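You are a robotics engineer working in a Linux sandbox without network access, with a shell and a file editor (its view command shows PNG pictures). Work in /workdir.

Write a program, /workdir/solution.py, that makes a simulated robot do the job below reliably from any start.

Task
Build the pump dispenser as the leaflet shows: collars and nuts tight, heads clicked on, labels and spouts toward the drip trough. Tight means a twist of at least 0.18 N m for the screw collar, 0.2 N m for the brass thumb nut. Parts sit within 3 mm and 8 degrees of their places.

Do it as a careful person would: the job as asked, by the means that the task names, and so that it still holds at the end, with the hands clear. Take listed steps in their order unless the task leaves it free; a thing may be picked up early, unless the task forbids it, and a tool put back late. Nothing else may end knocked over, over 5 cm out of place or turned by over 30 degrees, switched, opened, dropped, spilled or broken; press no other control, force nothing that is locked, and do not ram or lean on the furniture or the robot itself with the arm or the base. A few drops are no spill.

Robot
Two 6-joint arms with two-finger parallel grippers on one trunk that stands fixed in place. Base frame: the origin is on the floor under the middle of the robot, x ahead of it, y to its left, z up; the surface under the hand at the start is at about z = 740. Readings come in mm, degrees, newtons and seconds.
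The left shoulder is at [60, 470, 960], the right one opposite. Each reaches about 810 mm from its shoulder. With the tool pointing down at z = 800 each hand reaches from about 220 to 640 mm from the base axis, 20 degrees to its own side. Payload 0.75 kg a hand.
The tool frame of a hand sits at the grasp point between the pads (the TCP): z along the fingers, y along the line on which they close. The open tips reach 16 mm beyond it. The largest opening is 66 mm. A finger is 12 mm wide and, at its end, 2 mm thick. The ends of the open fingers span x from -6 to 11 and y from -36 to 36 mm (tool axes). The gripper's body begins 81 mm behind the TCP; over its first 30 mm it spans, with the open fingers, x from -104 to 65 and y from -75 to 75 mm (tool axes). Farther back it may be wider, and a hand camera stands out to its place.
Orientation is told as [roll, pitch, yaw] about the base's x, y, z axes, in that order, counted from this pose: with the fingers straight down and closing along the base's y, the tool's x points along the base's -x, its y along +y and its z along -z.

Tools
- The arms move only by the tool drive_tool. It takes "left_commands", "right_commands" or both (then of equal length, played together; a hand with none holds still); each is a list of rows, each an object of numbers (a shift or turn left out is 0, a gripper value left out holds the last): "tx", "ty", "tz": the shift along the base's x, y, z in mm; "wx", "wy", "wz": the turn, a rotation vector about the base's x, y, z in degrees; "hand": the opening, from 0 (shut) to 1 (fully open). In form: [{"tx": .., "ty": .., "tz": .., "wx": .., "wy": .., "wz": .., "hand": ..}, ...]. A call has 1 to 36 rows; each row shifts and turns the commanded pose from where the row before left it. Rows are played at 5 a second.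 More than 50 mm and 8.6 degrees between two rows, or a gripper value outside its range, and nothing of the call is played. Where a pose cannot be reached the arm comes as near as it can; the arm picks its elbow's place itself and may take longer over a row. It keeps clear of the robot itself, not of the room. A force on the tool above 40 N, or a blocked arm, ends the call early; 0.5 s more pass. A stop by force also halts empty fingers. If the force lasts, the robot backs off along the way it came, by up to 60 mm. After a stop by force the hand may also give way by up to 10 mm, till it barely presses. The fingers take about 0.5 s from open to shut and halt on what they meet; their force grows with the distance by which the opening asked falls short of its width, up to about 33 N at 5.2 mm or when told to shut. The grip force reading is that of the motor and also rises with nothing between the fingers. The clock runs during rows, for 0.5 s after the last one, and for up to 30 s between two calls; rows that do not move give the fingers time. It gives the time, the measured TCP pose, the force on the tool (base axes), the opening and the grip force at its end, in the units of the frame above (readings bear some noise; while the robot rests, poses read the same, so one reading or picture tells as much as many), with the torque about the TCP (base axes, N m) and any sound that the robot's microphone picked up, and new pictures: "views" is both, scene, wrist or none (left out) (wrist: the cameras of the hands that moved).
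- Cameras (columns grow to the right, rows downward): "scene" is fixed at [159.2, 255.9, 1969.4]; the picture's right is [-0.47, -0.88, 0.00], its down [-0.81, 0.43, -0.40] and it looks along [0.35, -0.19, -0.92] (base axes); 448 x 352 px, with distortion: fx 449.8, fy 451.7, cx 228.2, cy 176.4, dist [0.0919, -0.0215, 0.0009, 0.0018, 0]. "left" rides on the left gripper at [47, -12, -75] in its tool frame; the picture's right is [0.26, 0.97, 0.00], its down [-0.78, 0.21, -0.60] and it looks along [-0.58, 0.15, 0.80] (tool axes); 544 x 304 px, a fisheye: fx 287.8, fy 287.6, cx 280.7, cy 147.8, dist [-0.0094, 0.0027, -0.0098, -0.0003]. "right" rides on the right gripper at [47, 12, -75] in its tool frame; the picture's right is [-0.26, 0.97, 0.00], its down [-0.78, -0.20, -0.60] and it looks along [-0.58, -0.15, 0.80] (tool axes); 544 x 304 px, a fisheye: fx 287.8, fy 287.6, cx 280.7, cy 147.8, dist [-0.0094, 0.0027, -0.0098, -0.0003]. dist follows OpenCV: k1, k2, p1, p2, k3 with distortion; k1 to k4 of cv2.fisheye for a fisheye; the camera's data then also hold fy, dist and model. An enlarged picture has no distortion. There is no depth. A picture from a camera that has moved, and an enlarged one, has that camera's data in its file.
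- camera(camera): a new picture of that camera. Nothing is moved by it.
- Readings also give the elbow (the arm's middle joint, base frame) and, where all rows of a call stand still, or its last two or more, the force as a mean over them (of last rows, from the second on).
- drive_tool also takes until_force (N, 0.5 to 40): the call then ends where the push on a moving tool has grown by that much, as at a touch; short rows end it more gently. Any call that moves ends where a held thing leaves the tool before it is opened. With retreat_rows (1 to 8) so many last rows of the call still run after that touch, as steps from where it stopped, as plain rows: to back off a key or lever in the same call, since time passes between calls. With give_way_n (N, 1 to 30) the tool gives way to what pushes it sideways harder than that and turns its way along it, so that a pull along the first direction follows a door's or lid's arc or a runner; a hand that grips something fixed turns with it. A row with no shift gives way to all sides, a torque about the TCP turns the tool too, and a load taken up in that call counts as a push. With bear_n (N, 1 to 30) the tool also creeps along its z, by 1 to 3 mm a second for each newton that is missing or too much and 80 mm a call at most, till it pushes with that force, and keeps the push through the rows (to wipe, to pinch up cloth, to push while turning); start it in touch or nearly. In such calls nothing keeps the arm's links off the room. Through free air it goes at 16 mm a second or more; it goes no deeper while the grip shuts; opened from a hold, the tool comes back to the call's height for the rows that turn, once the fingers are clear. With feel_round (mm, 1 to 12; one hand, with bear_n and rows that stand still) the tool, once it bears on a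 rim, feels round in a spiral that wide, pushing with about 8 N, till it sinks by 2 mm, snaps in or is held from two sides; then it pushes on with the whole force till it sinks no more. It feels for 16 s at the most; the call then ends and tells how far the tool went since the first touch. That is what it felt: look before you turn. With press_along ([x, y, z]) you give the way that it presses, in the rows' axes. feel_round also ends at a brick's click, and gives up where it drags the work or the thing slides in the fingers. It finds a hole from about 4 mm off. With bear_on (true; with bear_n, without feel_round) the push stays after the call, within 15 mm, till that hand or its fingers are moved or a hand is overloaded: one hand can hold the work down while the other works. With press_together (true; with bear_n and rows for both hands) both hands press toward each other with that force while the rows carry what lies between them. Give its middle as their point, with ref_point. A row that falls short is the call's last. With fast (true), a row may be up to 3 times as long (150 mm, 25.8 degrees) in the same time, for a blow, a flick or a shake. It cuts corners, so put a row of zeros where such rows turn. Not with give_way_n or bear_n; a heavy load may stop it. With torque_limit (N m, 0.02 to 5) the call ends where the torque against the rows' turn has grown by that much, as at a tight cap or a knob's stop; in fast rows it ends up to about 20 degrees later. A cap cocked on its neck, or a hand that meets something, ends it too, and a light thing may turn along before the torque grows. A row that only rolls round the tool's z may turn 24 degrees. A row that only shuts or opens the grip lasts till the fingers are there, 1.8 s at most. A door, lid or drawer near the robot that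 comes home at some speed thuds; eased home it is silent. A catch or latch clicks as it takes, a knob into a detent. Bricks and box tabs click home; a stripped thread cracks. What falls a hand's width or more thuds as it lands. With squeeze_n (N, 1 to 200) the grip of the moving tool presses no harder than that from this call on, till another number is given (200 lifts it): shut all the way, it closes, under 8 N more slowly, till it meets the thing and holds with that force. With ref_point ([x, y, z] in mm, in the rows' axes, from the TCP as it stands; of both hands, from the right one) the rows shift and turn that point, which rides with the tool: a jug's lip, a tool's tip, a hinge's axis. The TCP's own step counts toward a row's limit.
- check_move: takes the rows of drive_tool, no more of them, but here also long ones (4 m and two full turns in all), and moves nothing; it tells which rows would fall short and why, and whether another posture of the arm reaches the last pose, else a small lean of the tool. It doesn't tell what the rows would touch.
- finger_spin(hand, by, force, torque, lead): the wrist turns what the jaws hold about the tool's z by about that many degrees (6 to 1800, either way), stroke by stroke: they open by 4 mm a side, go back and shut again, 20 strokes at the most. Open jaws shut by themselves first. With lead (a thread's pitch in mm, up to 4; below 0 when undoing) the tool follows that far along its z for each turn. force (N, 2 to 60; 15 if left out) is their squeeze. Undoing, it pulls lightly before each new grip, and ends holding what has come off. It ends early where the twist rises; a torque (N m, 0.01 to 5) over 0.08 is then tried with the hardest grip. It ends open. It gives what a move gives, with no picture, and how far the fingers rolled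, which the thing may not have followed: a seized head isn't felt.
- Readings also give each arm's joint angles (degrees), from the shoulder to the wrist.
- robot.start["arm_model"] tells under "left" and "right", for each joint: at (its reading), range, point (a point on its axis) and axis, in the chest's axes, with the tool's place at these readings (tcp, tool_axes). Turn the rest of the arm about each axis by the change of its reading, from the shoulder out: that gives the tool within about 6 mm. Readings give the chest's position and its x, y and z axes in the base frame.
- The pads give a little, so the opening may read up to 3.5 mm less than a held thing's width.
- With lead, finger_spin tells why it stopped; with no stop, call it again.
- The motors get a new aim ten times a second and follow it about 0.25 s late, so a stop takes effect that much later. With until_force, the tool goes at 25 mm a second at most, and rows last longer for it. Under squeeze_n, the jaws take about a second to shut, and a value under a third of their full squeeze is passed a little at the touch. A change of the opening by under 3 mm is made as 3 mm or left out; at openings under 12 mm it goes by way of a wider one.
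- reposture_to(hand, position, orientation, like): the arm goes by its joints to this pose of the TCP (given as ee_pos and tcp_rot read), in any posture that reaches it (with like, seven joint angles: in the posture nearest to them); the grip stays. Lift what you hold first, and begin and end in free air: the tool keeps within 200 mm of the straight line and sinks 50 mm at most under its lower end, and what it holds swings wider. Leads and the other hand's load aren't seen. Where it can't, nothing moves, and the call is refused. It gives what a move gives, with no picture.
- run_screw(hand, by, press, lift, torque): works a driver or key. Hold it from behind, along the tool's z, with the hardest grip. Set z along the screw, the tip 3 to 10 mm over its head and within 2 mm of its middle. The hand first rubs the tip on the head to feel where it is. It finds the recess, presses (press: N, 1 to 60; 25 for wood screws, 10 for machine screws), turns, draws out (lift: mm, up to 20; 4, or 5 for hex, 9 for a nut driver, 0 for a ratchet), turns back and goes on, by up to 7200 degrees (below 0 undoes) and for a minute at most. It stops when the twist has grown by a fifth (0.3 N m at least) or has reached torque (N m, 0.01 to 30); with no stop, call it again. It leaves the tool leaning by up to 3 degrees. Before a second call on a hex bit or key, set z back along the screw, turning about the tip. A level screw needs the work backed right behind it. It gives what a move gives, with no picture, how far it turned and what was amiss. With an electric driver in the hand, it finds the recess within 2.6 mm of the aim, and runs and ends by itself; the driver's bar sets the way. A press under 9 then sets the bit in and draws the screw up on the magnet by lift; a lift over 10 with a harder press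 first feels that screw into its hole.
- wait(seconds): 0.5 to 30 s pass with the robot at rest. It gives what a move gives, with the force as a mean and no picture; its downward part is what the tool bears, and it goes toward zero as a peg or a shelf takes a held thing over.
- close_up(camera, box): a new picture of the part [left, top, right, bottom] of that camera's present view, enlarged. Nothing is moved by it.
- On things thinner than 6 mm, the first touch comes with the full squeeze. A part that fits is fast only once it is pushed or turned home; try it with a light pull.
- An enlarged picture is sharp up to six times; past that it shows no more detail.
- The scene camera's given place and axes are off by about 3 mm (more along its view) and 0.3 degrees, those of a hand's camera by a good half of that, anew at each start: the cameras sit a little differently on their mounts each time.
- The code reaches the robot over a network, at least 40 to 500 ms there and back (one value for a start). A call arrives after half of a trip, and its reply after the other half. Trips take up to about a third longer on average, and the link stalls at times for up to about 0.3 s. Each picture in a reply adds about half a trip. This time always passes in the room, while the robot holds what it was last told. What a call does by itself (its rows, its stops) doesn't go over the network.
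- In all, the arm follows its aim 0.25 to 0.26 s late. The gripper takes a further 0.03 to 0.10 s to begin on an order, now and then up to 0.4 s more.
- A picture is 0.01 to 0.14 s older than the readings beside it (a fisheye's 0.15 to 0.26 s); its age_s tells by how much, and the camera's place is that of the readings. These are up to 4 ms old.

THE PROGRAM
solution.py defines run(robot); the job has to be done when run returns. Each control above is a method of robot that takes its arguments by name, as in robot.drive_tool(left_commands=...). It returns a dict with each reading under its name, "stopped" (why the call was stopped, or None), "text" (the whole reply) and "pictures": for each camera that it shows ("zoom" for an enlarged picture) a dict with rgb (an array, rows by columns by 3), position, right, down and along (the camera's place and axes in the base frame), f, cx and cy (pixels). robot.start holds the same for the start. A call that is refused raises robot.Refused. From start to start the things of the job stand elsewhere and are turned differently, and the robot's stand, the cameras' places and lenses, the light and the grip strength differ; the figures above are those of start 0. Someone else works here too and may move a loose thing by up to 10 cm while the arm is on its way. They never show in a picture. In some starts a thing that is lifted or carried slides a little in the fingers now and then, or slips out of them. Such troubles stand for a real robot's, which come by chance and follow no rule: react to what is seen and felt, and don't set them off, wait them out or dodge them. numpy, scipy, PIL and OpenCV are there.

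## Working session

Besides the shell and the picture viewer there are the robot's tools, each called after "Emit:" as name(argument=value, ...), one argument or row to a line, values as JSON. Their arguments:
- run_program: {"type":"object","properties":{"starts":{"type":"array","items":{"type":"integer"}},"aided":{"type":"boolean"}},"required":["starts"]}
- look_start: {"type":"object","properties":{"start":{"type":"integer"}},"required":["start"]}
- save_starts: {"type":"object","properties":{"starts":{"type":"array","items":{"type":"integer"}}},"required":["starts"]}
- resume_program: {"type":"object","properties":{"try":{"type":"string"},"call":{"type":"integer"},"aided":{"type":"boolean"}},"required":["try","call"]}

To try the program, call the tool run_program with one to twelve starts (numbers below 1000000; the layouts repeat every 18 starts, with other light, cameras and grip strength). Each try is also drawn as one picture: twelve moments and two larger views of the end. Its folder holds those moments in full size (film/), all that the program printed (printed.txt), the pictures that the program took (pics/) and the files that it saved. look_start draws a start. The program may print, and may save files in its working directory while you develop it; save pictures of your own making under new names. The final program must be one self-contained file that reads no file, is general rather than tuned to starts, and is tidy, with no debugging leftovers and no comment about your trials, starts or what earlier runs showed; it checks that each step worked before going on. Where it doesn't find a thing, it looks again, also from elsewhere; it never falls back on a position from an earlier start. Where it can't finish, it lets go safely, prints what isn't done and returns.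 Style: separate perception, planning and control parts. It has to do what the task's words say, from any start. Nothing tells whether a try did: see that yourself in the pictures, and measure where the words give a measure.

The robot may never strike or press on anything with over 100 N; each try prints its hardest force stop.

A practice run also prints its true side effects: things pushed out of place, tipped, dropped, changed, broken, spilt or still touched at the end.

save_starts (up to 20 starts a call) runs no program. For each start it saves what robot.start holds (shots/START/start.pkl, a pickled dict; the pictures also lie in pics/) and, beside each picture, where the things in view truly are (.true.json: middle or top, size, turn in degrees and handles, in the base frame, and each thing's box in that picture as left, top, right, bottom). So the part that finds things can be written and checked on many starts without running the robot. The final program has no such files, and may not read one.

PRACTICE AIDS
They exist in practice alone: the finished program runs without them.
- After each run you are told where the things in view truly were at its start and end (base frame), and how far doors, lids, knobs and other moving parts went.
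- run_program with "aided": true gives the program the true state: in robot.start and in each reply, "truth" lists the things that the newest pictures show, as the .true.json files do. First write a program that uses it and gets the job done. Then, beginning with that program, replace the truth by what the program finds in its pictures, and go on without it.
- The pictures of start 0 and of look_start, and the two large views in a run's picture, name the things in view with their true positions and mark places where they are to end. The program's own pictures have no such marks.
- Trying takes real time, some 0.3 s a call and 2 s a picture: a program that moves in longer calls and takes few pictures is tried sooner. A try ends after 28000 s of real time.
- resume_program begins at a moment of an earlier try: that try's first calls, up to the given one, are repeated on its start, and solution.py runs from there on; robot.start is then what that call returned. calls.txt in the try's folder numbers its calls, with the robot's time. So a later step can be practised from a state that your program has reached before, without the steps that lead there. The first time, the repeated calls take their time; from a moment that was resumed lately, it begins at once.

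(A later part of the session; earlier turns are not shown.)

```bash
cd /workdir && cat src/c_view.py src/d_world.py
```

```text
# ======================================================================================
# Perception: pictures and edge matching
# ======================================================================================

class View:
    """A picture with its lens. Points and rays are in the camera's own frame."""

    def __init__(self, picture):
        self.rgb = np.ascontiguousarray(picture["rgb"], np.uint8)
        axes = np.column_stack([picture[name] for name in ("right", "down", "along")])
        self.pose = pose_of(picture["position"], Rotation.from_matrix(axes).as_matrix())
        self.focal = np.array([picture["f"], picture.get("fy", picture["f"])])
        self.centre = np.array([picture["cx"], picture["cy"]])
        self.fisheye = picture.get("model") == "fisheye"
        self.distortion = np.array(picture.get("dist", np.zeros(5)), float)
        self.size = np.array(self.rgb.shape[1::-1])
        self.hidden = np.zeros(self.rgb.shape[:2], bool)
        lab = cv2.cvtColor(self.rgb.astype(np.float32) / 255, cv2.COLOR_RGB2Lab)
        self.lab = cv2.GaussianBlur(lab, (0, 0), 0.7)
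        self.maps = None

    def crop(self, pixels, border):
        """The part of the view around some pixels."""
        low = np.clip(pixels.min(0) - border, 0, self.size - 16).astype(int)
        high = np.clip(pixels.max(0) + border, low + 16, self.size).astype(int)
        part = copy.copy(self)
        part.rgb, part.lab, part.hidden = (np.ascontiguousarray(layer[low[1]:high[1], low[0]:high[0]])
                                           for layer in (self.rgb, self.lab, self.hidden))
        part.centre, part.size, part.maps = self.centre - low, high - low, None
        return part

    def cover(self, hulls):
        """A mask of the pixels that convex point sets cover."""
        mask = np.zeros(self.hidden.shape, np.uint8)
        for hull in hulls:
            points = ((hull[:, None] + hull[None]) / 2).reshape(-1, 3) if self.fisheye else hull
            points = points[points[:, 2] > (-20 if self.fisheye else 20)]
            if len(points):
                pixels = np.clip(np.round(self.project(points)), -9000, 9000).astype(np.int32)
                cv2.fillConvexPoly(mask, cv2.convexHull(pixels), 1)
        return mask

    def project(self, points):
        x, y, z = np.moveaxis(np.asarray(points, float), -1, 0)
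        k = self.distortion
        if self.fisheye:
            off_axis = np.hypot(x, y) + 1e-9
            angle = np.arctan2(off_axis, z)
            r2 = np.minimum(angle, 1.3) ** 2
            scale = angle * (1 + r2 * (k[0] + r2 * (k[1] + r2 * (k[2] + r2 * k[3])))) / off_axis
            u, v = x * scale, y * scale
        else:
            x, y = x / np.maximum(z, 1), y / np.maximum(z, 1)
            r2 = np.minimum(x * x + y * y, 1.5)
            scale = 1 + r2 * (k[0] + r2 * (k[1] + r2 * k[4]))
            u = x * scale + 2 * k[2] * x * y + k[3] * (r2 + 2 * x * x)
            v = y * scale + k[2] * (r2 + 2 * y * y) + 2 * k[3] * x * y
        return np.stack([u, v], axis=-1) * self.focal + self.centre

    def shows(self, pixels, border=4):
        """Which pixels lie in the picture and are not covered by the robot."""
        inside = np.all((pixels >= border) & (pixels < self.size - 1 - border), axis=-1)
        return inside & ~self.pick(self.hidden, pixels)

    def pick(self, layer, pixels):
        whole = np.clip(np.round(pixels), 0, self.size - 1).astype(int)
        return layer[whole[..., 1], whole[..., 0]]

    def sample(self, pixels):
        """Lab colours at a two-dimensional array of pixels."""
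        return cv2.remap(self.lab, pixels.astype(np.float32), None, cv2.INTER_LINEAR,
                         borderMode=cv2.BORDER_REPLICATE)


@dataclass
class Outline:
    """The edge points of some bodies that a view shows."""
    points: np.ndarray      # in the bodies' common frame
    pixels: np.ndarray
    normals: np.ndarray     # across the edge, in the picture
    polarity: np.ndarray    # +1 or -1 where it gets brighter or darker along the normal, else 0
    owner: np.ndarray       # which body
    index: np.ndarray       # which of that body's points

    def __len__(self):
        return len(self.points)

    def only(self, chosen):
        return Outline(*(values[chosen] for values in vars(self).values()))


def in_sight(eye, points, screens):
    """Which points none of the (shape, pose) screens hides from the eye."""
    distance = np.linalg.norm(points - eye, axis=1)
    rays, free = unit(points - eye), np.ones(len(points), bool)
    for shape, pose in screens:
        middle = apply(pose, shape.middle) - eye
        near = free & (middle @ middle - (rays @ middle) ** 2 < shape.radius ** 2)
        if near.any():
            depth = shape.depth(apply(inverse(pose), eye), rays[near] @ pose[:3, :3])
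            free[near] = depth > distance[near] - 0.3
    return free


def outline(view, camera, bodies, screens=()):
    """Projects the edges of (shape, pose) bodies, leaving out what bodies or screens cover."""
    eye, to_camera, columns = camera[:3, 3], inverse(camera), []
    for number, (shape, pose) in enumerate(bodies):
        local_eye = apply(inverse(pose), eye)
        points, across = shape.edges(local_eye)
        polarity = np.zeros(len(points))
        if shape.dark:
            for side in (-1, 1):
                rays = unit(points + side * 0.8 * across - local_eye)
                polarity -= side * np.isfinite(shape.depth(local_eye, rays))
        pixels, ahead, beside = (view.project(apply(to_camera @ pose, points + step))
                                 for step in (0, 0.3 * shape.tangents, 0.3 * across))
        normals = unit((ahead - pixels)[:, ::-1] * (1, -1))
        normals *= np.sign(np.sum(normals * (beside - pixels), axis=1, keepdims=True))
        index = np.flatnonzero(view.shows(pixels) & ((polarity != 0) | (not shape.dark)))
        columns.append((apply(pose, points[index]), pixels[index], normals[index], polarity[index],
                        np.full(len(index), number), index))
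    seen = Outline(*(np.concatenate(column) for column in zip(*columns)))
    return seen.only(in_sight(eye, seen.points, [*bodies, *screens]))


def find_edges(view, seen, reach):
    """For each outline point: the offset to the best edge along its normal, and its clarity."""
    steps = np.arange(-np.ceil(reach) - 2, np.ceil(reach) + 3)
    line = seen.pixels[:, None] + steps[None, :, None] * seen.normals[:, None]
    along = seen.normals[:, None, ::-1] * (1, -1)
    profile = sum(view.sample(line + side * along) for side in (-1.5, 0, 1.5)) / 3
    slope = (profile[:, 2:] - profile[:, :-2]) / 2
    polarity = seen.polarity[:, None]
    strength = np.where(polarity == 0, np.linalg.norm(slope, axis=2), polarity * slope[..., 0] / 1.5)
    before, peak, after = strength[:, :-2], strength[:, 1:-1], strength[:, 2:]
    offsets = steps[2:-2] + 0.5 * (before - after) / np.minimum(before - 2 * peak + after, -1e-6)
    clarity = np.where((peak >= before) & (peak > after), np.clip((peak - 0.5) / (np.abs(peak) + 0.7), 0, 1), 0)
    best = np.argmax(clarity * np.exp(-(steps[2:-2] / reach) ** 2), axis=1)
    rows = np.arange(len(seen))
    return np.clip(offsets[rows, best], -reach - 1, reach + 1), clarity[rows, best]


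@dataclass
class Match:
    """How bodies have to move to lie on a picture's edges."""
    motion: np.ndarray
    pivot: np.ndarray
    information: np.ndarray     # inverse covariance of the twist about the pivot
    pull: np.ndarray            # information times the twist that the edges alone ask for
    seen: Outline
    agreement: np.ndarray       # 0 to 1 for each point

    @property
    def quality(self):
        return self.agreement.sum() / (len(self.seen) + 3)


def edge_slopes(view, camera, seen, pivot):
    """By how many pixels each edge point moves along its normal for each unit of twist."""
    to_camera = inverse(camera)
    slopes = np.column_stack([
        np.sum((view.project(apply(to_camera, seen.points + 0.1 * axis)) - seen.pixels) * seen.normals, 1) * 10
        for axis in np.eye(3)])
    return np.c_[slopes, np.radians(np.cross(seen.points - pivot, slopes))]


def refine(view, camera, bodies, pivot, covariance, screens=(), twist=None, reaches=(6, 4, 3, 2, 2)):
    """Moves the bodies onto the nearest edges; the covariance tells how far they may be off."""
    prior = np.linalg.inv(covariance)
    twist = np.zeros(6) if twist is None else np.array(twist, float)
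    for reach in reaches:
        motion = twist_about(pivot, twist)
        seen = outline(view, camera, [(shape, motion @ pose) for shape, pose in bodies], screens)
        if len(seen) < 6:
            return Match(motion, pivot, np.zeros((6, 6)), np.zeros(6), seen, np.zeros(len(seen)))
        offsets, clarity = find_edges(view, seen, reach)
        slopes = edge_slopes(view, camera, seen, pivot + twist[:3])
        step = np.zeros(6)
        for scale in (0.8, 0.5, 0.35):
            weights = clarity / (1 + ((offsets - slopes @ step) / (scale * reach)) ** 2) ** 2
            information = slopes.T @ (weights[:, None] * slopes)
            step = np.linalg.solve(information + prior, slopes.T @ (weights * offsets) - prior @ twist)
        twist += step
    agreement = np.minimum(2 * clarity, 1) * np.exp(-((offsets - slopes @ step) / 1.2) ** 2)
    return Match(twist_about(pivot, twist), pivot, information, (information + prior) @ twist, seen, agreement)


DIRECTIONS = 12


def edge_maps(view):
    """How clearly each pixel lies near an edge of each direction: any edge, then dark to bright."""
    if view.maps is None:
        du, dv = (cv2.Sobel(view.lab, cv2.CV_32F, *order, scale=1 / 8) for order in ((1, 0), (0, 1)))
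        uu, vv, uv = (du * du).sum(2), (dv * dv).sum(2), (du * dv).sum(2)
        strength = np.sqrt(np.hypot(uu - vv, 2 * uv))
        crest = strength / (cv2.dilate(strength, np.ones((5, 5))) + 1e-3)
        clarity = np.clip((strength - 0.5) / (strength + 0.7), 0, 1) * crest
        angle, light_angle = 0.5 * np.arctan2(2 * uv, uu - vv), np.arctan2(dv[..., 0], du[..., 0])
        light = np.hypot(du[..., 0], dv[..., 0])
        light = light / (light + 3) * crest
        steps = (np.arange(2 * DIRECTIONS) * np.pi / DIRECTIONS).astype(np.float32)
        layers = [clarity * np.square(np.square(np.square(np.cos(angle - a)))) for a in steps[:DIRECTIONS]]
        layers += [light * np.square(np.square(np.maximum(np.cos(light_angle - a), 0))) for a in steps]
        view.maps = np.stack([np.pad(np.where(view.hidden, np.float32(0.1),
                                              cv2.blur(cv2.dilate(layer, np.ones((3, 3))), (3, 3))),
                                     1, constant_values=0.1) for layer in layers])
    return view.maps


def search(view, camera, bodies, pivot, spans, variants=(np.zeros(6),), screens=(), keep=3):
    """Tries each variant twist with all shares (-1 to 1) of the two span twists; gives the best."""
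    maps, to_camera, found = edge_maps(view), inverse(camera), []
    for variant in variants:
        motion = twist_about(pivot, variant)
        seen = outline(view, camera, [(shape, motion @ pose) for shape, pose in bodies], screens)
        if len(seen) < 8:
            continue
        seen = seen.only(np.unique(np.linspace(0, len(seen) - 1, 350).astype(int)))
        flows = [10 * (view.project(apply(to_camera @ twist_about(pivot, span / 10), seen.points)) - seen.pixels)
                 for span in spans]
        counts = [int(np.clip(np.median(np.linalg.norm(flow, axis=1)) / 2, 1, 35)) for flow in flows]
        a, b = np.meshgrid(*(np.linspace(-1, 1, 2 * count + 1, dtype=np.float32) for count in counts))
        u, v = (np.clip(seen.pixels[:, i] + 1.5 + a[..., None] * flows[0][:, i] + b[..., None] * flows[1][:, i],
                        0, view.size[i] + 1).astype(int) for i in (0, 1))
        facing = seen.normals * np.where(seen.polarity < 0, -1, 1)[:, None]
        layer = np.round(np.arctan2(facing[:, 1], facing[:, 0]) * DIRECTIONS / np.pi).astype(int)
        layer = np.where(seen.polarity == 0, layer % DIRECTIONS, DIRECTIONS + layer % (2 * DIRECTIONS))
        score = maps[layer, v, u].sum(2) / np.float32(len(seen) + 5)
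        for i, j in np.argwhere((score >= cv2.dilate(score, np.ones((5, 5)))) & (score > 0.8 * score.max())):
            found.append((score[i, j], variant + a[i, j] * spans[0] + b[i, j] * spans[1]))
    return [twist for _, twist in sorted(found, key=lambda item: -item[0])[:keep]]


def match(view, camera, bodies, pivot, covariance, spans, variants=(np.zeros(6),), screens=(), keep=3):
    """A wide search, then the best of the refined candidates."""
    twists = search(view, camera, bodies, pivot, np.array(spans, float), variants, screens, keep)
    return max((refine(view, camera, bodies, pivot, covariance, screens, twist) for twist in twists or [None]),
               key=lambda result: result.quality)


def fit(view, camera, bodies, screens, seen, pivot, covariance):
    """Matches bodies, searching as widely as the covariance of their twist calls for."""
    root = np.linalg.cholesky(covariance)
    _, spread, directions = np.linalg.svd(edge_slopes(view, camera, seen, pivot) @ root, full_matrices=False)
    spread, directions = spread / np.sqrt(len(seen)), directions @ root.T
    if spread[0] < 1.2:
        return refine(view, camera, bodies, pivot, covariance, screens, reaches=(4, 3, 2))
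    counts = np.minimum(np.round(spread[2:4] * 0.8), (4, 2)).astype(int)
    shares = itertools.product(*(2.5 * np.arange(-count, count + 1) / (count + 0.5) for count in counts))
    variants = [np.array(share) @ directions[2:4] for share in shares]
    part = view.crop(seen.pixels, 6 * spread[0] + 12)
    return match(part, camera, bodies, pivot, covariance, 3 * directions[:2], variants, screens, 2 + counts[1])


# ======================================================================================
# Perception: where everything is, and how well that is known
# ======================================================================================

CREEP = (0.05, 0.05, 0.02, 0.02, 0.02, 0.04)      # how far a thing may move unnoticed during a call


class Frame:
    """A pose on a parent. Its error is a twist in its own axes, one block of the world's filter."""

    def __init__(self, world, parent, local, errors):
        self.parent, self.local, self.block = parent, local, world.allocate(errors)
        world.frames.append(self)

    @property
    def pose(self):
        return self.parent.pose @ self.local if self.parent else self.local

    @property
    def position(self):
        return self.pose[:3, 3]

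    @property
    def root(self):
        return self.parent.root if self.parent else self

    def add_slopes(self, slopes, pivot, sign):
        slopes[:, self.block] += sign * lever(self.pose, pivot)
        if self.parent:
            self.parent.add_slopes(slopes, pivot, sign)

    def correct(self, change):
        self.local = self.local @ twist_about(np.zeros(3), change[self.block])


class Thing(Frame):
    def __init__(self, world, kind):
        super().__init__(world, None, np.eye(4), np.ones(6))
        self.kind, self.lost, self.fitted = kind, True, False
        self.handle = kind.handles[0] if kind.handles else None
        self.haunts = []        # (parent, local pose) pairs that it may have dropped into
        world.things.append(self)

    @property
    def known(self):
        return not self.lost and (not isinstance(self.parent, Thing) or self.parent.known)

    @property
    def loose(self):
        return self.handle is not None and self.parent is None

    @property
    def body(self):
        return self.kind.shape, self.pose

    @property
    def skin(self):
        return apply(self.pose, self.kind.shape.skin)

    @property
    def grip_point(self):
        return apply(self.pose, self.handle.point)


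class Hand(Frame):
    """The true tool pose: the joint readings, plus offsets and flex, plus passing slack in the base's axes."""

    OFFSETS = (1.2, 0.7, 0.9, 3.0, 2.5, 2.5)
    FLEX = (0.01, 1.5, 1.5, 6.0, 6.0, 0.01)
    SLACK = np.array([1.5, 1.5, 1.5, 0.5, 0.5, 0.5])

    def __init__(self, world, side, start):
        super().__init__(world, None, np.eye(4), self.SLACK)
        self.side, self.held = side, None
        self.failures = []      # postures in which a move or a grasp went wrong
        self.calibration, self.joint_block = np.zeros(12), world.allocate(self.OFFSETS + self.FLEX)
        self.read(start)
        mount = inverse(self.reading) @ View(start["pictures"][side]).pose
        self.camera = Frame(world, self, mount, (1.3, 1.3, 1.3, 0.15, 0.15, 0.15))

    def read(self, reply):
        rotation = Rotation.from_euler("xyz", reply[self.side + "_tcp_rot"], degrees=True).as_matrix()
        self.reading = pose_of(reply[self.side + "_ee_pos"], rotation @ TOOL_DOWN)
        self.opening = reply[self.side + "_width"]
        self.push = reply[self.side + "_ft_force"][2]
        self.twist = -self.reading[:3, 2] @ reply[self.side + "_torque"]
        rounded = np.delete(reply[self.side + "_joint angles"], 2).astype(float)
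        slopes = jacobian(self.side, rounded)
        miss = twist_between(tool_pose(self.side, rounded), self.reading)
        self.joints = rounded + np.linalg.solve(slopes.T @ slopes + np.eye(6), slopes.T @ miss)
        self.load = gravity_load(self.side, self.joints)
        self.locate()

    def locate(self):
        self.true_joints = self.joints + self.calibration[:6] + self.calibration[6:] * self.load
        self.flange = tool_pose(self.side, self.true_joints)

    @property
    def pose(self):
        return pose_of(self.flange[:3, 3] + self.local[:3, 3], self.local[:3, :3] @ self.flange[:3, :3])

    def readings_for(self, pose):
        """The joint readings at which the tool truly has that pose."""
        flange = pose_of(pose[:3, 3] - self.local[:3, 3], self.local[:3, :3].T @ pose[:3, :3])
        joints = joints_for(self.side, flange) - self.calibration[:6]
        return joints - self.calibration[6:] * gravity_load(self.side, joints)

    def add_slopes(self, slopes, pivot, sign):
        slopes[:, self.block] += sign * lever(pose_of(self.position), pivot)
        columns = jacobian(self.side, self.true_joints, pivot)
        slopes[:, self.joint_block] += sign * np.c_[columns, columns * self.load]

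    def correct(self, change):
        super().correct(change)
        self.calibration += change[self.joint_block]
        self.locate()


class World:
    """A Kalman filter over the things, the hands and the cameras."""

    def __init__(self, start):
        self.covariance, self.frames, self.things = np.zeros((0, 0)), [], []
        self.hands = {side: Hand(self, side, start) for side in SIDES}
        self.overview = View(start["pictures"]["scene"])
        self.scene = Frame(self, None, self.overview.pose, (3, 3, 6, 0.3, 0.3, 0.3))

    def allocate(self, errors):
        size = len(self.covariance)
        self.covariance = np.pad(self.covariance, (0, len(errors)))
        self.covariance[size:, size:] = np.diag(np.square(errors))
        return slice(size, size + len(errors))

    def all(self, *kinds):
        return [thing for thing in self.things if thing.known and (thing.kind in kinds or not kinds)]

    def on_floor(self, spots, thing):
        """Spots on the table, raised onto the stand's plate or the rack's where a part would lie on these."""
        spots = spots.copy()
        for holder in self.all(STAND, RACK) if thing.handle else ():
            low, high = holder.kind.shape.boxes[0]
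            local = apply(inverse(holder.pose), spots)[:, :2]
            spots[np.all((local > low[:2]) & (local < high[:2]), axis=1), 2] += high[2]
        return spots

    def read(self, reply):
        """Takes new joint readings. Things creep, and the farther an arm went, the less of its slack is left."""
        for thing in self.things:
            self.covariance[thing.block, thing.block] += np.diag(np.square(CREEP))
        for hand in self.hands.values():
            before = hand.joints
            hand.read(reply)
            travel = np.linalg.norm((hand.joints - before) * (1, 1, 1, 1, 1, 0.1))
            kept = np.exp(-travel / 60 - min(travel, 1) / 50)
            hand.local = blend(np.eye(4), hand.local, kept)
            self.covariance[hand.block] *= kept
            self.covariance[:, hand.block] *= kept
            self.covariance[hand.block, hand.block] += np.diag((1 - kept ** 2) * hand.SLACK ** 2)

    def slopes(self, frame, reference, pivot):
        """How the twist of a frame against a reference depends on the filter's errors."""
        slopes = np.zeros((6, len(self.covariance)))
        for member, sign in ((frame, 1), (reference, -1)):
            if member:
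                member.add_slopes(slopes, pivot, sign)
        return slopes

    def doubt(self, frame, reference, pivot):
        slopes = self.slopes(frame, reference, pivot)
        return slopes @ self.covariance @ slopes.T

    def measure(self, frame, reference, pivot, information, pull):
        """Takes in a twist of a frame against a reference; pull is information times twist."""
        slopes = self.slopes(frame, reference, pivot)
        shared = self.covariance @ slopes.T
        gain = shared @ np.linalg.inv(np.eye(6) + information @ slopes @ shared)
        covariance = self.covariance - gain @ information @ shared.T
        self.covariance = (covariance + covariance.T) / 2
        change = gain @ pull
        for member in self.frames:
            member.correct(change)

    def loosen(self, thing, errors, about=None):
        """Allows for a thing having moved, by errors along and about the base's axes or a pose's."""
        about = pose_of(thing.position) if about is None else about
        spread = lever(inverse(thing.pose) @ about, np.zeros(3)) * errors
        self.covariance[thing.block, thing.block] += spread @ spread.T

    def put(self, thing, parent, local, errors):
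        """Forgets what was known of a thing's pose and sets it anew."""
        thing.parent, thing.local, thing.lost = parent, local, False
        self.covariance[thing.block] = self.covariance[:, thing.block] = 0
        self.loosen(thing, errors)

    def hand_over(self, thing, parent, spin=0.0):
        """Lets a thing ride on a new parent from where it is now, with its model spun about its axis."""
        pose, carry = spun(thing.pose, spin), np.eye(len(self.covariance))
        carry[thing.block] = lever(pose, thing.position).T @ self.slopes(thing, parent, thing.position)
        self.covariance = carry @ self.covariance @ carry.T
        thing.parent, thing.local = parent, inverse(parent.pose) @ pose if parent else pose

    def constrain(self, thing, reference, pose, errors):
        """Takes in that a thing has a pose, within errors along and about the base's axes."""
        information = np.diag(1 / np.square(errors))
        self.measure(thing, reference, thing.position, information, information @ twist_between(thing.pose, pose))
```

```bash
cd /workdir && cat src/e_eyes.py src/g_arm.py
```

```text
# ======================================================================================
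# Perception: tracking known things and finding new ones
# ======================================================================================

ON_TABLE = np.array([1.0, 1.0, 0.0, 0.0, 0.0, 1.0])      # the ways in which a standing thing can move
GOOD_MATCH = 0.5


class Sight:
    """One view of the world."""

    def __init__(self, world, view, camera):
        self.world, self.view, self.camera = world, view, camera
        self.quality, self.missed = {}, []
        hulls = []
        for hand in world.hands.values():
            if hand is camera.parent:
                hulls += [apply(hand.pose, hull) for hull in finger_hulls(hand.opening)]
            else:
                hulls += arm_hulls(hand.side, hand.true_joints, hand.opening)
        blank = view.rgb.max(axis=2) == 0 if camera is world.scene else False
        view.hidden = cv2.dilate(self.cover(hulls) | blank, np.ones((9, 9))) > 0

    def project(self, points):
        return self.view.project(apply(inverse(self.camera.pose), points))

    def cover(self, hulls):
        return self.view.cover([apply(inverse(self.camera.pose), hull) for hull in hulls])

    def screens(self, *but):
        return [thing.body for thing in self.world.all() if thing not in but]

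    def confirms(self, thing):
        """Whether a thing, or something that it bears, has matched well."""
        return any(quality > GOOD_MATCH for other, quality in self.quality.items() if thing in (other, other.root))

    def fit(self, things, slack=np.zeros(6)):
        """Matches things as one rigid group; None if too little of them is in view."""
        bodies, screens = [thing.body for thing in things], self.screens(*things)
        seen = outline(self.view, self.camera.pose, bodies, screens)
        if len(seen) < 10:
            return None
        pivot = seen.points.mean(0)
        covariance = self.world.doubt(things[0], self.camera, pivot) + np.diag(np.square(slack) + 0.05)
        return fit(self.view, self.camera.pose, bodies, screens, seen, pivot, covariance)

    def believe(self, frame, found, roughness=1.0):
        """Feeds a match to the filter, allowing for small errors of the models."""
        ray = found.pivot - self.camera.position
        error = roughness * max(0.2, 0.4 * np.linalg.norm(ray) / self.view.focal[0])
        share = error / (np.linalg.norm(found.seen.points.std(0)) + 1)
        noise = np.diag([error ** 2] * 3 + [np.degrees(share) ** 2] * 3)
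        noise[:3, :3] += np.outer(ray, ray) * share ** 2
        damping = np.linalg.inv(np.eye(6) + found.information @ noise)
        self.world.measure(frame, self.camera, found.pivot, damping @ found.information, damping @ found.pull)

    def track(self, *wanted):
        """Finds the camera's pose from all that stands in view, then the pose of each thing."""
        standing = [thing for thing in self.world.all() if not isinstance(thing.root, Hand)]
        standing.sort(key=lambda thing: np.linalg.norm(thing.position - self.camera.position))
        steady = [thing for thing in standing if self.steady(thing)]
        if steady and np.trace(self.world.doubt(steady[0], self.camera, steady[0].position)) > 6:
            found = self.fit(steady)
            if found and found.quality > 0.4 and len(found.seen) > 100:
                self.believe(steady[np.bincount(found.seen.owner).argmax()], found, roughness=4)
        for thing in sorted(self.world.all(), key=lambda thing: -len(thing.kind.shape.points)):
            if thing in wanted or (thing in steady and self.is_landmark(thing)):
                self.follow(thing, thing in wanted)
        if any(map(self.confirms, self.quality)):
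            for thing in self.missed:
                thing.lost = not self.confirms(thing)
        return self

    def calibrate(self):
        """Finds how a hand camera sits on its mount from its own fingers."""
        hand = self.camera.parent
        bare = copy.copy(self.view)
        bare.hidden = np.zeros_like(bare.hidden)
        found = refine(bare, self.camera.pose, [(finger_shape(hand.opening), hand.pose)], hand.position,
                       self.world.doubt(hand, self.camera, hand.position), reaches=(10, 6, 4, 3, 2))
        if found.quality > GOOD_MATCH:
            self.believe(hand, found)

    def steady(self, thing):
        return np.trace(self.world.doubt(thing, self.world.scene, thing.position)[:2, :2]) < 40

    def pixel_size(self, kind, position):
        return kind.shape.radius * self.view.focal[0] / np.linalg.norm(position - self.camera.position)

    def is_landmark(self, thing):
        return self.pixel_size(thing.kind, thing.position) > 14 and thing.kind is not CRADLE

    def follow(self, thing, insist):
        found = self.fit([thing])
        if not found:
            return
        if insist and found.quality < 0.65 and not thing.fitted:
            slack = 5 * ON_TABLE if thing.parent is None else np.array([2, 2, 2, 4, 4, 4])
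            wider = self.fit([thing], slack)
            if wider.quality > max(GOOD_MATCH, found.quality + 0.12):
                self.world.loosen(thing, slack, pose_of(wider.pivot))
                found = wider
        self.quality[thing] = found.quality
        if found.quality > GOOD_MATCH:
            self.believe(thing, found, roughness=4 if thing.kind is LEAFLET else 1)
        elif thing.parent is None and len(found.seen) > 50 and found.quality < 0.25:
            self.missed.append(thing)

    def printed(self, flask, face):
        """Whether there is print on the face that lies so many degrees round a flask; None if it isn't seen."""
        pose, eye = spun(flask.pose, face), self.camera.position
        y, z = np.meshgrid(np.arange(-14, 15), np.arange(-12, 13))
        points = apply(pose, np.dstack([0 * y, y, z]) + LABEL)
        pixels, brush = self.project(points), np.ones((7, 7))
        seen = self.view.shows(pixels) & in_sight(eye, points.reshape(-1, 3), self.screens(flask)).reshape(y.shape)
        seen = cv2.erode(seen.astype(np.uint8), brush) > 0
        if seen.mean() < 0.6 or unit(apply(pose, LABEL) - eye) @ pose[:3, 0] < 0.3:
            return None
        ink = cv2.morphologyEx(self.view.sample(pixels)[..., 0], cv2.MORPH_BLACKHAT, brush)
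        return bool(np.percentile(ink[seen], 90) > 2.5)

    def colours(self):
        """Each pixel's colour against the table's, as the kinds' colour bounds take it."""
        pixels = self.project(table_grid(15))
        smooth = np.log(cv2.blur(self.view.rgb, (3, 3)).astype(np.float32) + 10)
        table = self.view.pick(smooth, pixels[self.view.shows(pixels)])
        red, green, blue = np.moveaxis(smooth - (np.median(table, axis=0) if len(table) else 0), 2, 0)
        return np.dstack([green, red - green, blue - green])

    def unexplained(self, kind, near):
        """The patches of a kind's colour that belong to no known thing and are not far too large."""
        known = self.cover([apply(thing.pose, hull) for thing in self.world.all() for hull in thing.kind.shape.hulls])
        mask = cv2.inRange(self.colours, *kind.colour)
        mask[self.view.hidden | (cv2.dilate(known, np.ones((7, 7))) > 0)] = 0
        radius = self.pixel_size(kind, near)
        _, patches, sizes, _ = cv2.connectedComponentsWithStats(mask)
        mask[sizes[patches, cv2.CC_STAT_AREA] > 12 * radius ** 2] = 0
        mask = cv2.morphologyEx(mask, cv2.MORPH_CLOSE, np.ones((1 + 2 * int(radius / 10),) * 2))
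        return np.pad(mask[1:-1, 1:-1], 1) > 0

    def right_way_up(self, kind, pose):
        """Whether the shading on top of a collar or nut bears out the end on which a pose has it."""
        if not kind.flat or abs(pose[2, 2]) < 0.7:
            return True
        top = pose_of((*pose[:2, 3], apply(pose, kind.shape.skin)[:, 2].max()))
        rings = [hoops(0 * UP, UP, radius, 1)[0] @ turn(9 * radius * UP) for radius in np.linspace(*kind.flat, 12)]
        dim, bright = np.percentile(self.view.sample(self.project(apply(top, rings)))[..., 0], (15, 85))
        return (bright - dim < 0.16 * (bright + 5)) == (pose[2, 2] > 0)

    def detect(self, thing, rest, area):
        """The best (score, pose, match) of a thing that rests in the given way in an area."""
        kind, shape = thing.kind, thing.kind.shape
        mask = self.unexplained(kind, (*np.mean(area, 0), TABLE_Z))
        load = [(other.kind.shape, inverse(thing.pose) @ other.pose) for other in self.world.things
                if other is thing or (other.root is thing and not other.lost)]
        core = apply(rest, shape.core)
        rest, core = shifted(rest, core.mean(0) * (-1, -1, 0)), core - core.mean(0) * (1, 1, 0)
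        spots = self.world.on_floor(table_grid(8 if shape.radius > 70 else 4, area), thing)
        blurred = cv2.blur(mask.astype(np.float32), (15, 15))
        pixels = self.project(spots + core.mean(0))
        spots = spots[self.view.shows(pixels) & (self.view.pick(blurred, pixels) > 0.1)]
        period = kind.span if tilt_of(rest) < 45 or (tilt_of(rest) > 135 and not kind.span) else 360
        yaws = np.arange(-period / 2, period / 2 + 0.1, 6 if shape.radius > 70 else 10) + yaw_of(thing.pose)
        filled = np.array([self.view.pick(mask, self.project(spots[:, None] + core @ turn(yaw * UP).T)).mean(1)
                           for yaw in yaws])
        best = 0, None, None
        for attempt in range(8):
            if not filled.size or filled.max() < 0.2 or best[0] > (0.85 if attempt < 2 else kind.score):
                break
            spot = spots[filled.max(0).argmax()]
            near = np.linalg.norm(spots - spot, axis=1) < 30
            variants = [np.r_[spots[near][row.argmax()] - spot, yaw * UP]
                        for yaw, row in zip(wrap(yaws), filled[:, near]) if row.max() > 0.85 * filled.max()]
            pose = shifted(rest, spot)
            corners = spot + core.mean(0) + corners_of([-np.ones(3), np.ones(3)]) * (shape.radius + 15)
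            found = match(self.view.crop(self.project(corners), 10), self.camera.pose,
                          [(part, pose @ local) for part, local in load], spot,
                          np.diag([400, 400, 0.01, 0.01, 0.01, 1e6]), max(10, shape.radius / 8) * np.eye(6)[:2],
                          variants, self.screens())
            pose = found.motion @ pose
            score = found.quality * min(1, 5 * self.view.pick(mask, self.project(apply(pose, shape.core))).mean())
            best = max(best, (score, pose, found), key=lambda item: item[0])
            filled[:, near] = 0
        return best

    def find(self, thing, area=TABLE_AREA, tumbled=False):
        """Looks for a lost thing as it is laid out, or in any way that it may lie, and puts it back in the world."""
        kind = thing.kind
        finds = [self.detect(thing, rest, area) for rest in (kind.rests if tumbled else kind.rests[:1])]
        finds = [(score - tilt_of(pose) / 3000, pose, found) for score, pose, found in finds
                 if score > kind.score and (not tumbled or self.right_way_up(kind, pose))]
        if finds:
            self.quality[thing], pose, found = max(finds, key=lambda item: item[0])
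            self.world.put(thing, None, pose, 30 * ON_TABLE + rocking(pose))
            found.pivot, found.pull = apply(found.motion, found.pivot), np.zeros(6)
            self.believe(thing, found)
            thing.fitted, thing.haunts = False, []
        return bool(finds)

    def recall(self, thing):
        """Looks for a lost thing where it has sat, or may have dropped in."""
        last = thing.parent, thing.local
        for parent, local in [last] + thing.haunts:
            if isinstance(parent, Thing) and parent.known:
                self.world.put(thing, parent, local, (1, 1, 2, 1.5, 1.5, 15 if thing.kind is HEAD else 2))
                self.follow(thing, False)
                if self.quality.get(thing, 0) > GOOD_MATCH:
                    return True
        (thing.parent, thing.local), thing.lost = last, True
        return False


def rocking(pose):
    """The errors of a thing's height and tilt as it rests on the table."""
    return np.full(6, 0.15) if tilt_of(pose) < 45 else np.array([1, 1, 1, 3, 3, 3])


def stitched(views):
    """Joins enlarged pictures from one camera into a single view."""
    focal = np.median([view.focal[0] for view in views])
    low = np.min([-view.centre / view.focal for view in views], axis=0) * focal
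    high = np.max([(view.size - view.centre) / view.focal for view in views], axis=0) * focal
    width, height = (high - low).astype(int)
    rgb = np.zeros((height, width, 3), np.uint8)
    for view in views:
        scale = focal / view.focal
        cv2.warpAffine(view.rgb, np.c_[np.diag(scale), -low - scale * view.centre], (width, height), rgb,
                       cv2.INTER_LINEAR, cv2.BORDER_TRANSPARENT)
    right, down, along, position = views[0].pose[:3].T
    return View(dict(rgb=rgb, right=right, down=down, along=along, position=position, f=focal, cx=-low[0], cy=-low[1]))


# ======================================================================================
# Control: moving an arm
# ======================================================================================

TOUCH = np.zeros(3)


class Setback(Exception):
    """A step has not worked, but may be tried again."""


class Give:
    """Learns how far soft joints stay from their aims: by a bias, by sag under load, and by friction."""

    STIFFNESS = np.array([0.75, 4.6, 4.0, 0.18, 0.9, 0.18])     # N m for each degree

    def __init__(self):
        self.terms = np.c_[np.zeros(6), (0, 2.45, 1.8, 1, 1, 0), (0.35, 0.85, 0.45, 0.15, 0.22, 0.4)]
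        self.covariance = np.tile(np.diag([0.1, 0.7, 0.2]) ** 2, (6, 1, 1))

    @staticmethod
    def causes(load, ways):
        return np.c_[np.ones(6), load, -ways]

    def expected(self, load, ways):
        return np.sum(self.terms * self.causes(load, ways), axis=1)

    def for_push(self, slopes, force):
        """How much farther the joints have to aim for the tool to push with a force."""
        return np.degrees(force @ slopes[:3]) / 1000 / self.STIFFNESS

    def unsettle(self, error):
        self.covariance[:, 0, 0] += np.square(error)

    def learn(self, load, ways, found):
        """Takes in what was found after a free move, for the joints that were driven."""
        surprise = found - self.expected(load, ways)
        for joint in np.flatnonzero(ways):
            cause = self.causes(load, ways)[joint]
            shared = self.covariance[joint] @ cause
            gain = shared / (cause @ shared + (0.06, 0.12, 0.2, 0.05, 0.12, 0.08)[joint] ** 2)
            self.terms[joint] += gain * surprise[joint]
            self.covariance[joint] -= np.outer(gain, shared)


class Arm:
    REST = np.array([0.0, -10.0, 105.0, 0.0, 85.0, 0.0])
    IDLE = np.array([0.03, 0.04, 0.06, 0.08, 0.08, 0.15])   # joint moves that are not worth making
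    ROW_KEYS = ("tx", "ty", "tz", "wx", "wy", "wz")

    def __init__(self, robot, world, side):
        self.robot, self.world, self.side, self.hand = robot, world, side, world.hands[side]
        self.give, self.heard = Give(), ""
        self.command, self.in_step = self.hand.reading, False

    def call(self, control, **arguments):
        try:
            reply = getattr(self.robot, control)(**arguments)
        except self.robot.Refused as refusal:
            raise Setback(f"the robot refused a move: {refusal}") from refusal
        self.world.read(reply)
        self.heard += str(reply.get("heard", ""))
        return reply

    def aim_for(self, joints, ways=np.zeros(6), push=None):
        extra = 0 if push is None else self.give.for_push(jacobian(self.side, joints), push)
        return tool_pose(self.side, joints + extra - self.give.expected(gravity_load(self.side, joints), ways))

    def get_in_step(self):
        """Sets the commanded pose outright, which rows cannot do. The hand has to be in free air."""
        self.command, self.in_step = self.aim_for(self.hand.joints), True
        angles = Rotation.from_matrix(self.command[:3, :3] @ TOOL_DOWN).as_euler("xyz", degrees=True)
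        self.call("reposture_to", hand=self.side, position=self.command[:3, 3].tolist(),
                  orientation=angles.tolist(), like=np.insert(self.hand.joints, 2, 0).tolist())

    def play(self, aims, opening=None, **options):
        """Drives the commanded pose through some aims, one row each where the limits allow it."""
        rows, grip = [], {} if opening is None else {"hand": min(opening / FULL_OPENING, 1.0)}
        for aim in aims:
            twist = twist_between(self.command, aim)
            count = 1 + int(max(np.linalg.norm(twist[:3]) / 49, np.linalg.norm(twist[3:]) / 25))
            if np.linalg.norm(twist[3:]) / count > 8.4:
                options["fast"] = True
            rows += [dict(zip(self.ROW_KEYS, np.round(twist / count, 4).tolist()), **grip)] * count
            self.command = aim
        for first in range(0, len(rows), 36):
            reply = self.call("drive_tool", **{self.side + "_commands": rows[first:first + 36]}, **options)
            if reply["stopped"] or "out of reach" in reply["text"]:
                self.command, self.in_step = self.hand.reading, False
                self.hand.failures.append(self.hand.true_joints)
                self.check_load()
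                raise Setback(f"the {self.side} arm stopped: {reply['stopped'] or 'out of reach'}")
        self.check_load()

    def check_load(self):
        thing = self.hand.held
        if thing and self.hand.opening < min(thing.handle.width / 3, 5):
            self.world.hand_over(thing, None)
            self.hand.held, thing.lost = None, True
            raise Setback(f"the {thing.kind.name} slipped out of the fingers")

    def follow(self, postures, pace=45.0, opening=None, push=None, **options):
        """Takes the joint readings through some postures at up to pace mm a row, easing out.

        A move that touches something gives the force to push with, even if that is zero.
        """
        postures = np.vstack([self.hand.joints, postures])
        shifts = np.diff([tool_pose(self.side, joints)[:3, 3] for joints in postures], axis=0)
        turns = np.abs(np.diff(postures, axis=0)) * (5, 5, 4, 4, 4, 2)
        steps = np.maximum(np.linalg.norm(shifts, axis=1), turns.max(1))
        marks = np.r_[0, np.cumsum(steps + 1e-6)]
        stops, stride = [marks[-1]], 1.5
        while stops[0] > 1.5 * stride or stops[0] > pace / 2:
            stops.insert(0, stops[0] - min(stride, stops[0] / 1.5))
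            stride = min(3 * stride, pace)
        aims, reached, ways = [], self.hand.joints, np.zeros(6)
        for stop in stops:
            joints = np.array([np.interp(stop, marks, column) for column in postures.T])
            change = joints - reached
            moving = (np.abs(change) > self.IDLE) | (change * ways > 0)
            ways = np.where(moving, np.sign(change), ways)
            if not aims:
                aims.append(self.aim_for(reached, 0.75 * ways))
            reached = np.where(moving, joints, reached)
            aims.append(self.aim_for(reached, ways, push))
        self.play(aims + aims[-1:], opening, **options)
        self.give.unsettle(0.02 + min(marks[-1] / 4000, 0.1))
        if push is None and self.in_step:
            self.give.learn(self.hand.load, ways, self.hand.joints - joints_for(self.side, self.command))

    def line(self, start, end):
        """The joint readings along a straight way, as far as it lies within reach."""
        count = 2 + int(np.linalg.norm(twist_between(start, end)) / 10)
        poses = [blend(start, end, share) for share in np.linspace(0, 1, count)]
        return [self.hand.readings_for(pose if strain(self.hand, pose) < np.inf else within_reach(self.side, pose))
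                for pose in poses]

    def go(self, goal, pace=25.0, opening=None, push=None):
        self.follow(self.line(self.hand.pose, goal)[1:], pace, opening, push)

    def travel(self, goal, opening=None):
        """Goes up, over whatever stands in between, and down to a goal."""
        height = travel_height(self.world, self.hand, goal)
        rise, sink = (self.line(pose, shifted(pose, max(height - pose[2, 3], 0) * UP)) for pose in (self.hand.pose, goal))
        if not self.in_step:
            self.follow(rise)
            self.get_in_step()
            rise = rise[-1:]
        over = np.linspace(rise[-1], sink[-1], 12)
        if opening is None or abs(opening - self.hand.opening) < 3:
            self.follow([*rise, *over, *sink[::-1]])
        else:
            self.follow([*rise, *over])
            self.follow(sink[::-1], opening=opening)
        self.allow_for_slip()

    def allow_for_slip(self):
        if self.hand.held:
            self.world.loosen(self.hand.held, (1, 0.1, 1, 0.3, 2, 0.5), self.hand.pose @ pose_of(PAD))

    def bear_down(self, force=0.0):
        """Stays where it is and presses down with a force, letting go of all other strain."""
        self.follow([self.hand.joints], push=-force * UP)

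    def rest(self, swing=0.0):
        joints = self.REST + swing * np.eye(6)[0]
        if np.abs(joints - self.hand.true_joints).max() > 8:
            self.travel(tool_pose(self.side, joints), None if self.hand.held else FULL_OPENING)

    def set_opening(self, opening, squeeze=200):
        self.play([self.command], opening, squeeze_n=squeeze)

    def sight(self):
        return Sight(self.world, View(self.robot.camera(camera=self.side)["pictures"][self.side]), self.hand.camera)

    def look(self, *wanted):
        return self.sight().track(*wanted)

    def align(self, goal, wanted, tolerance, tries=4):
        """Looks and corrects until the hand is at goal(), a pose that follows what is seen."""
        for attempt in range(tries):
            sight = self.look(*wanted)
            miss = twist_between(self.hand.pose, goal(), apply(self.hand.pose, PAD))
            if attempt == tries - 1 or np.linalg.norm(miss * (1, 1, 0.2, 1, 1, 0.7)) < tolerance:
                return sight
            self.go(goal())
```

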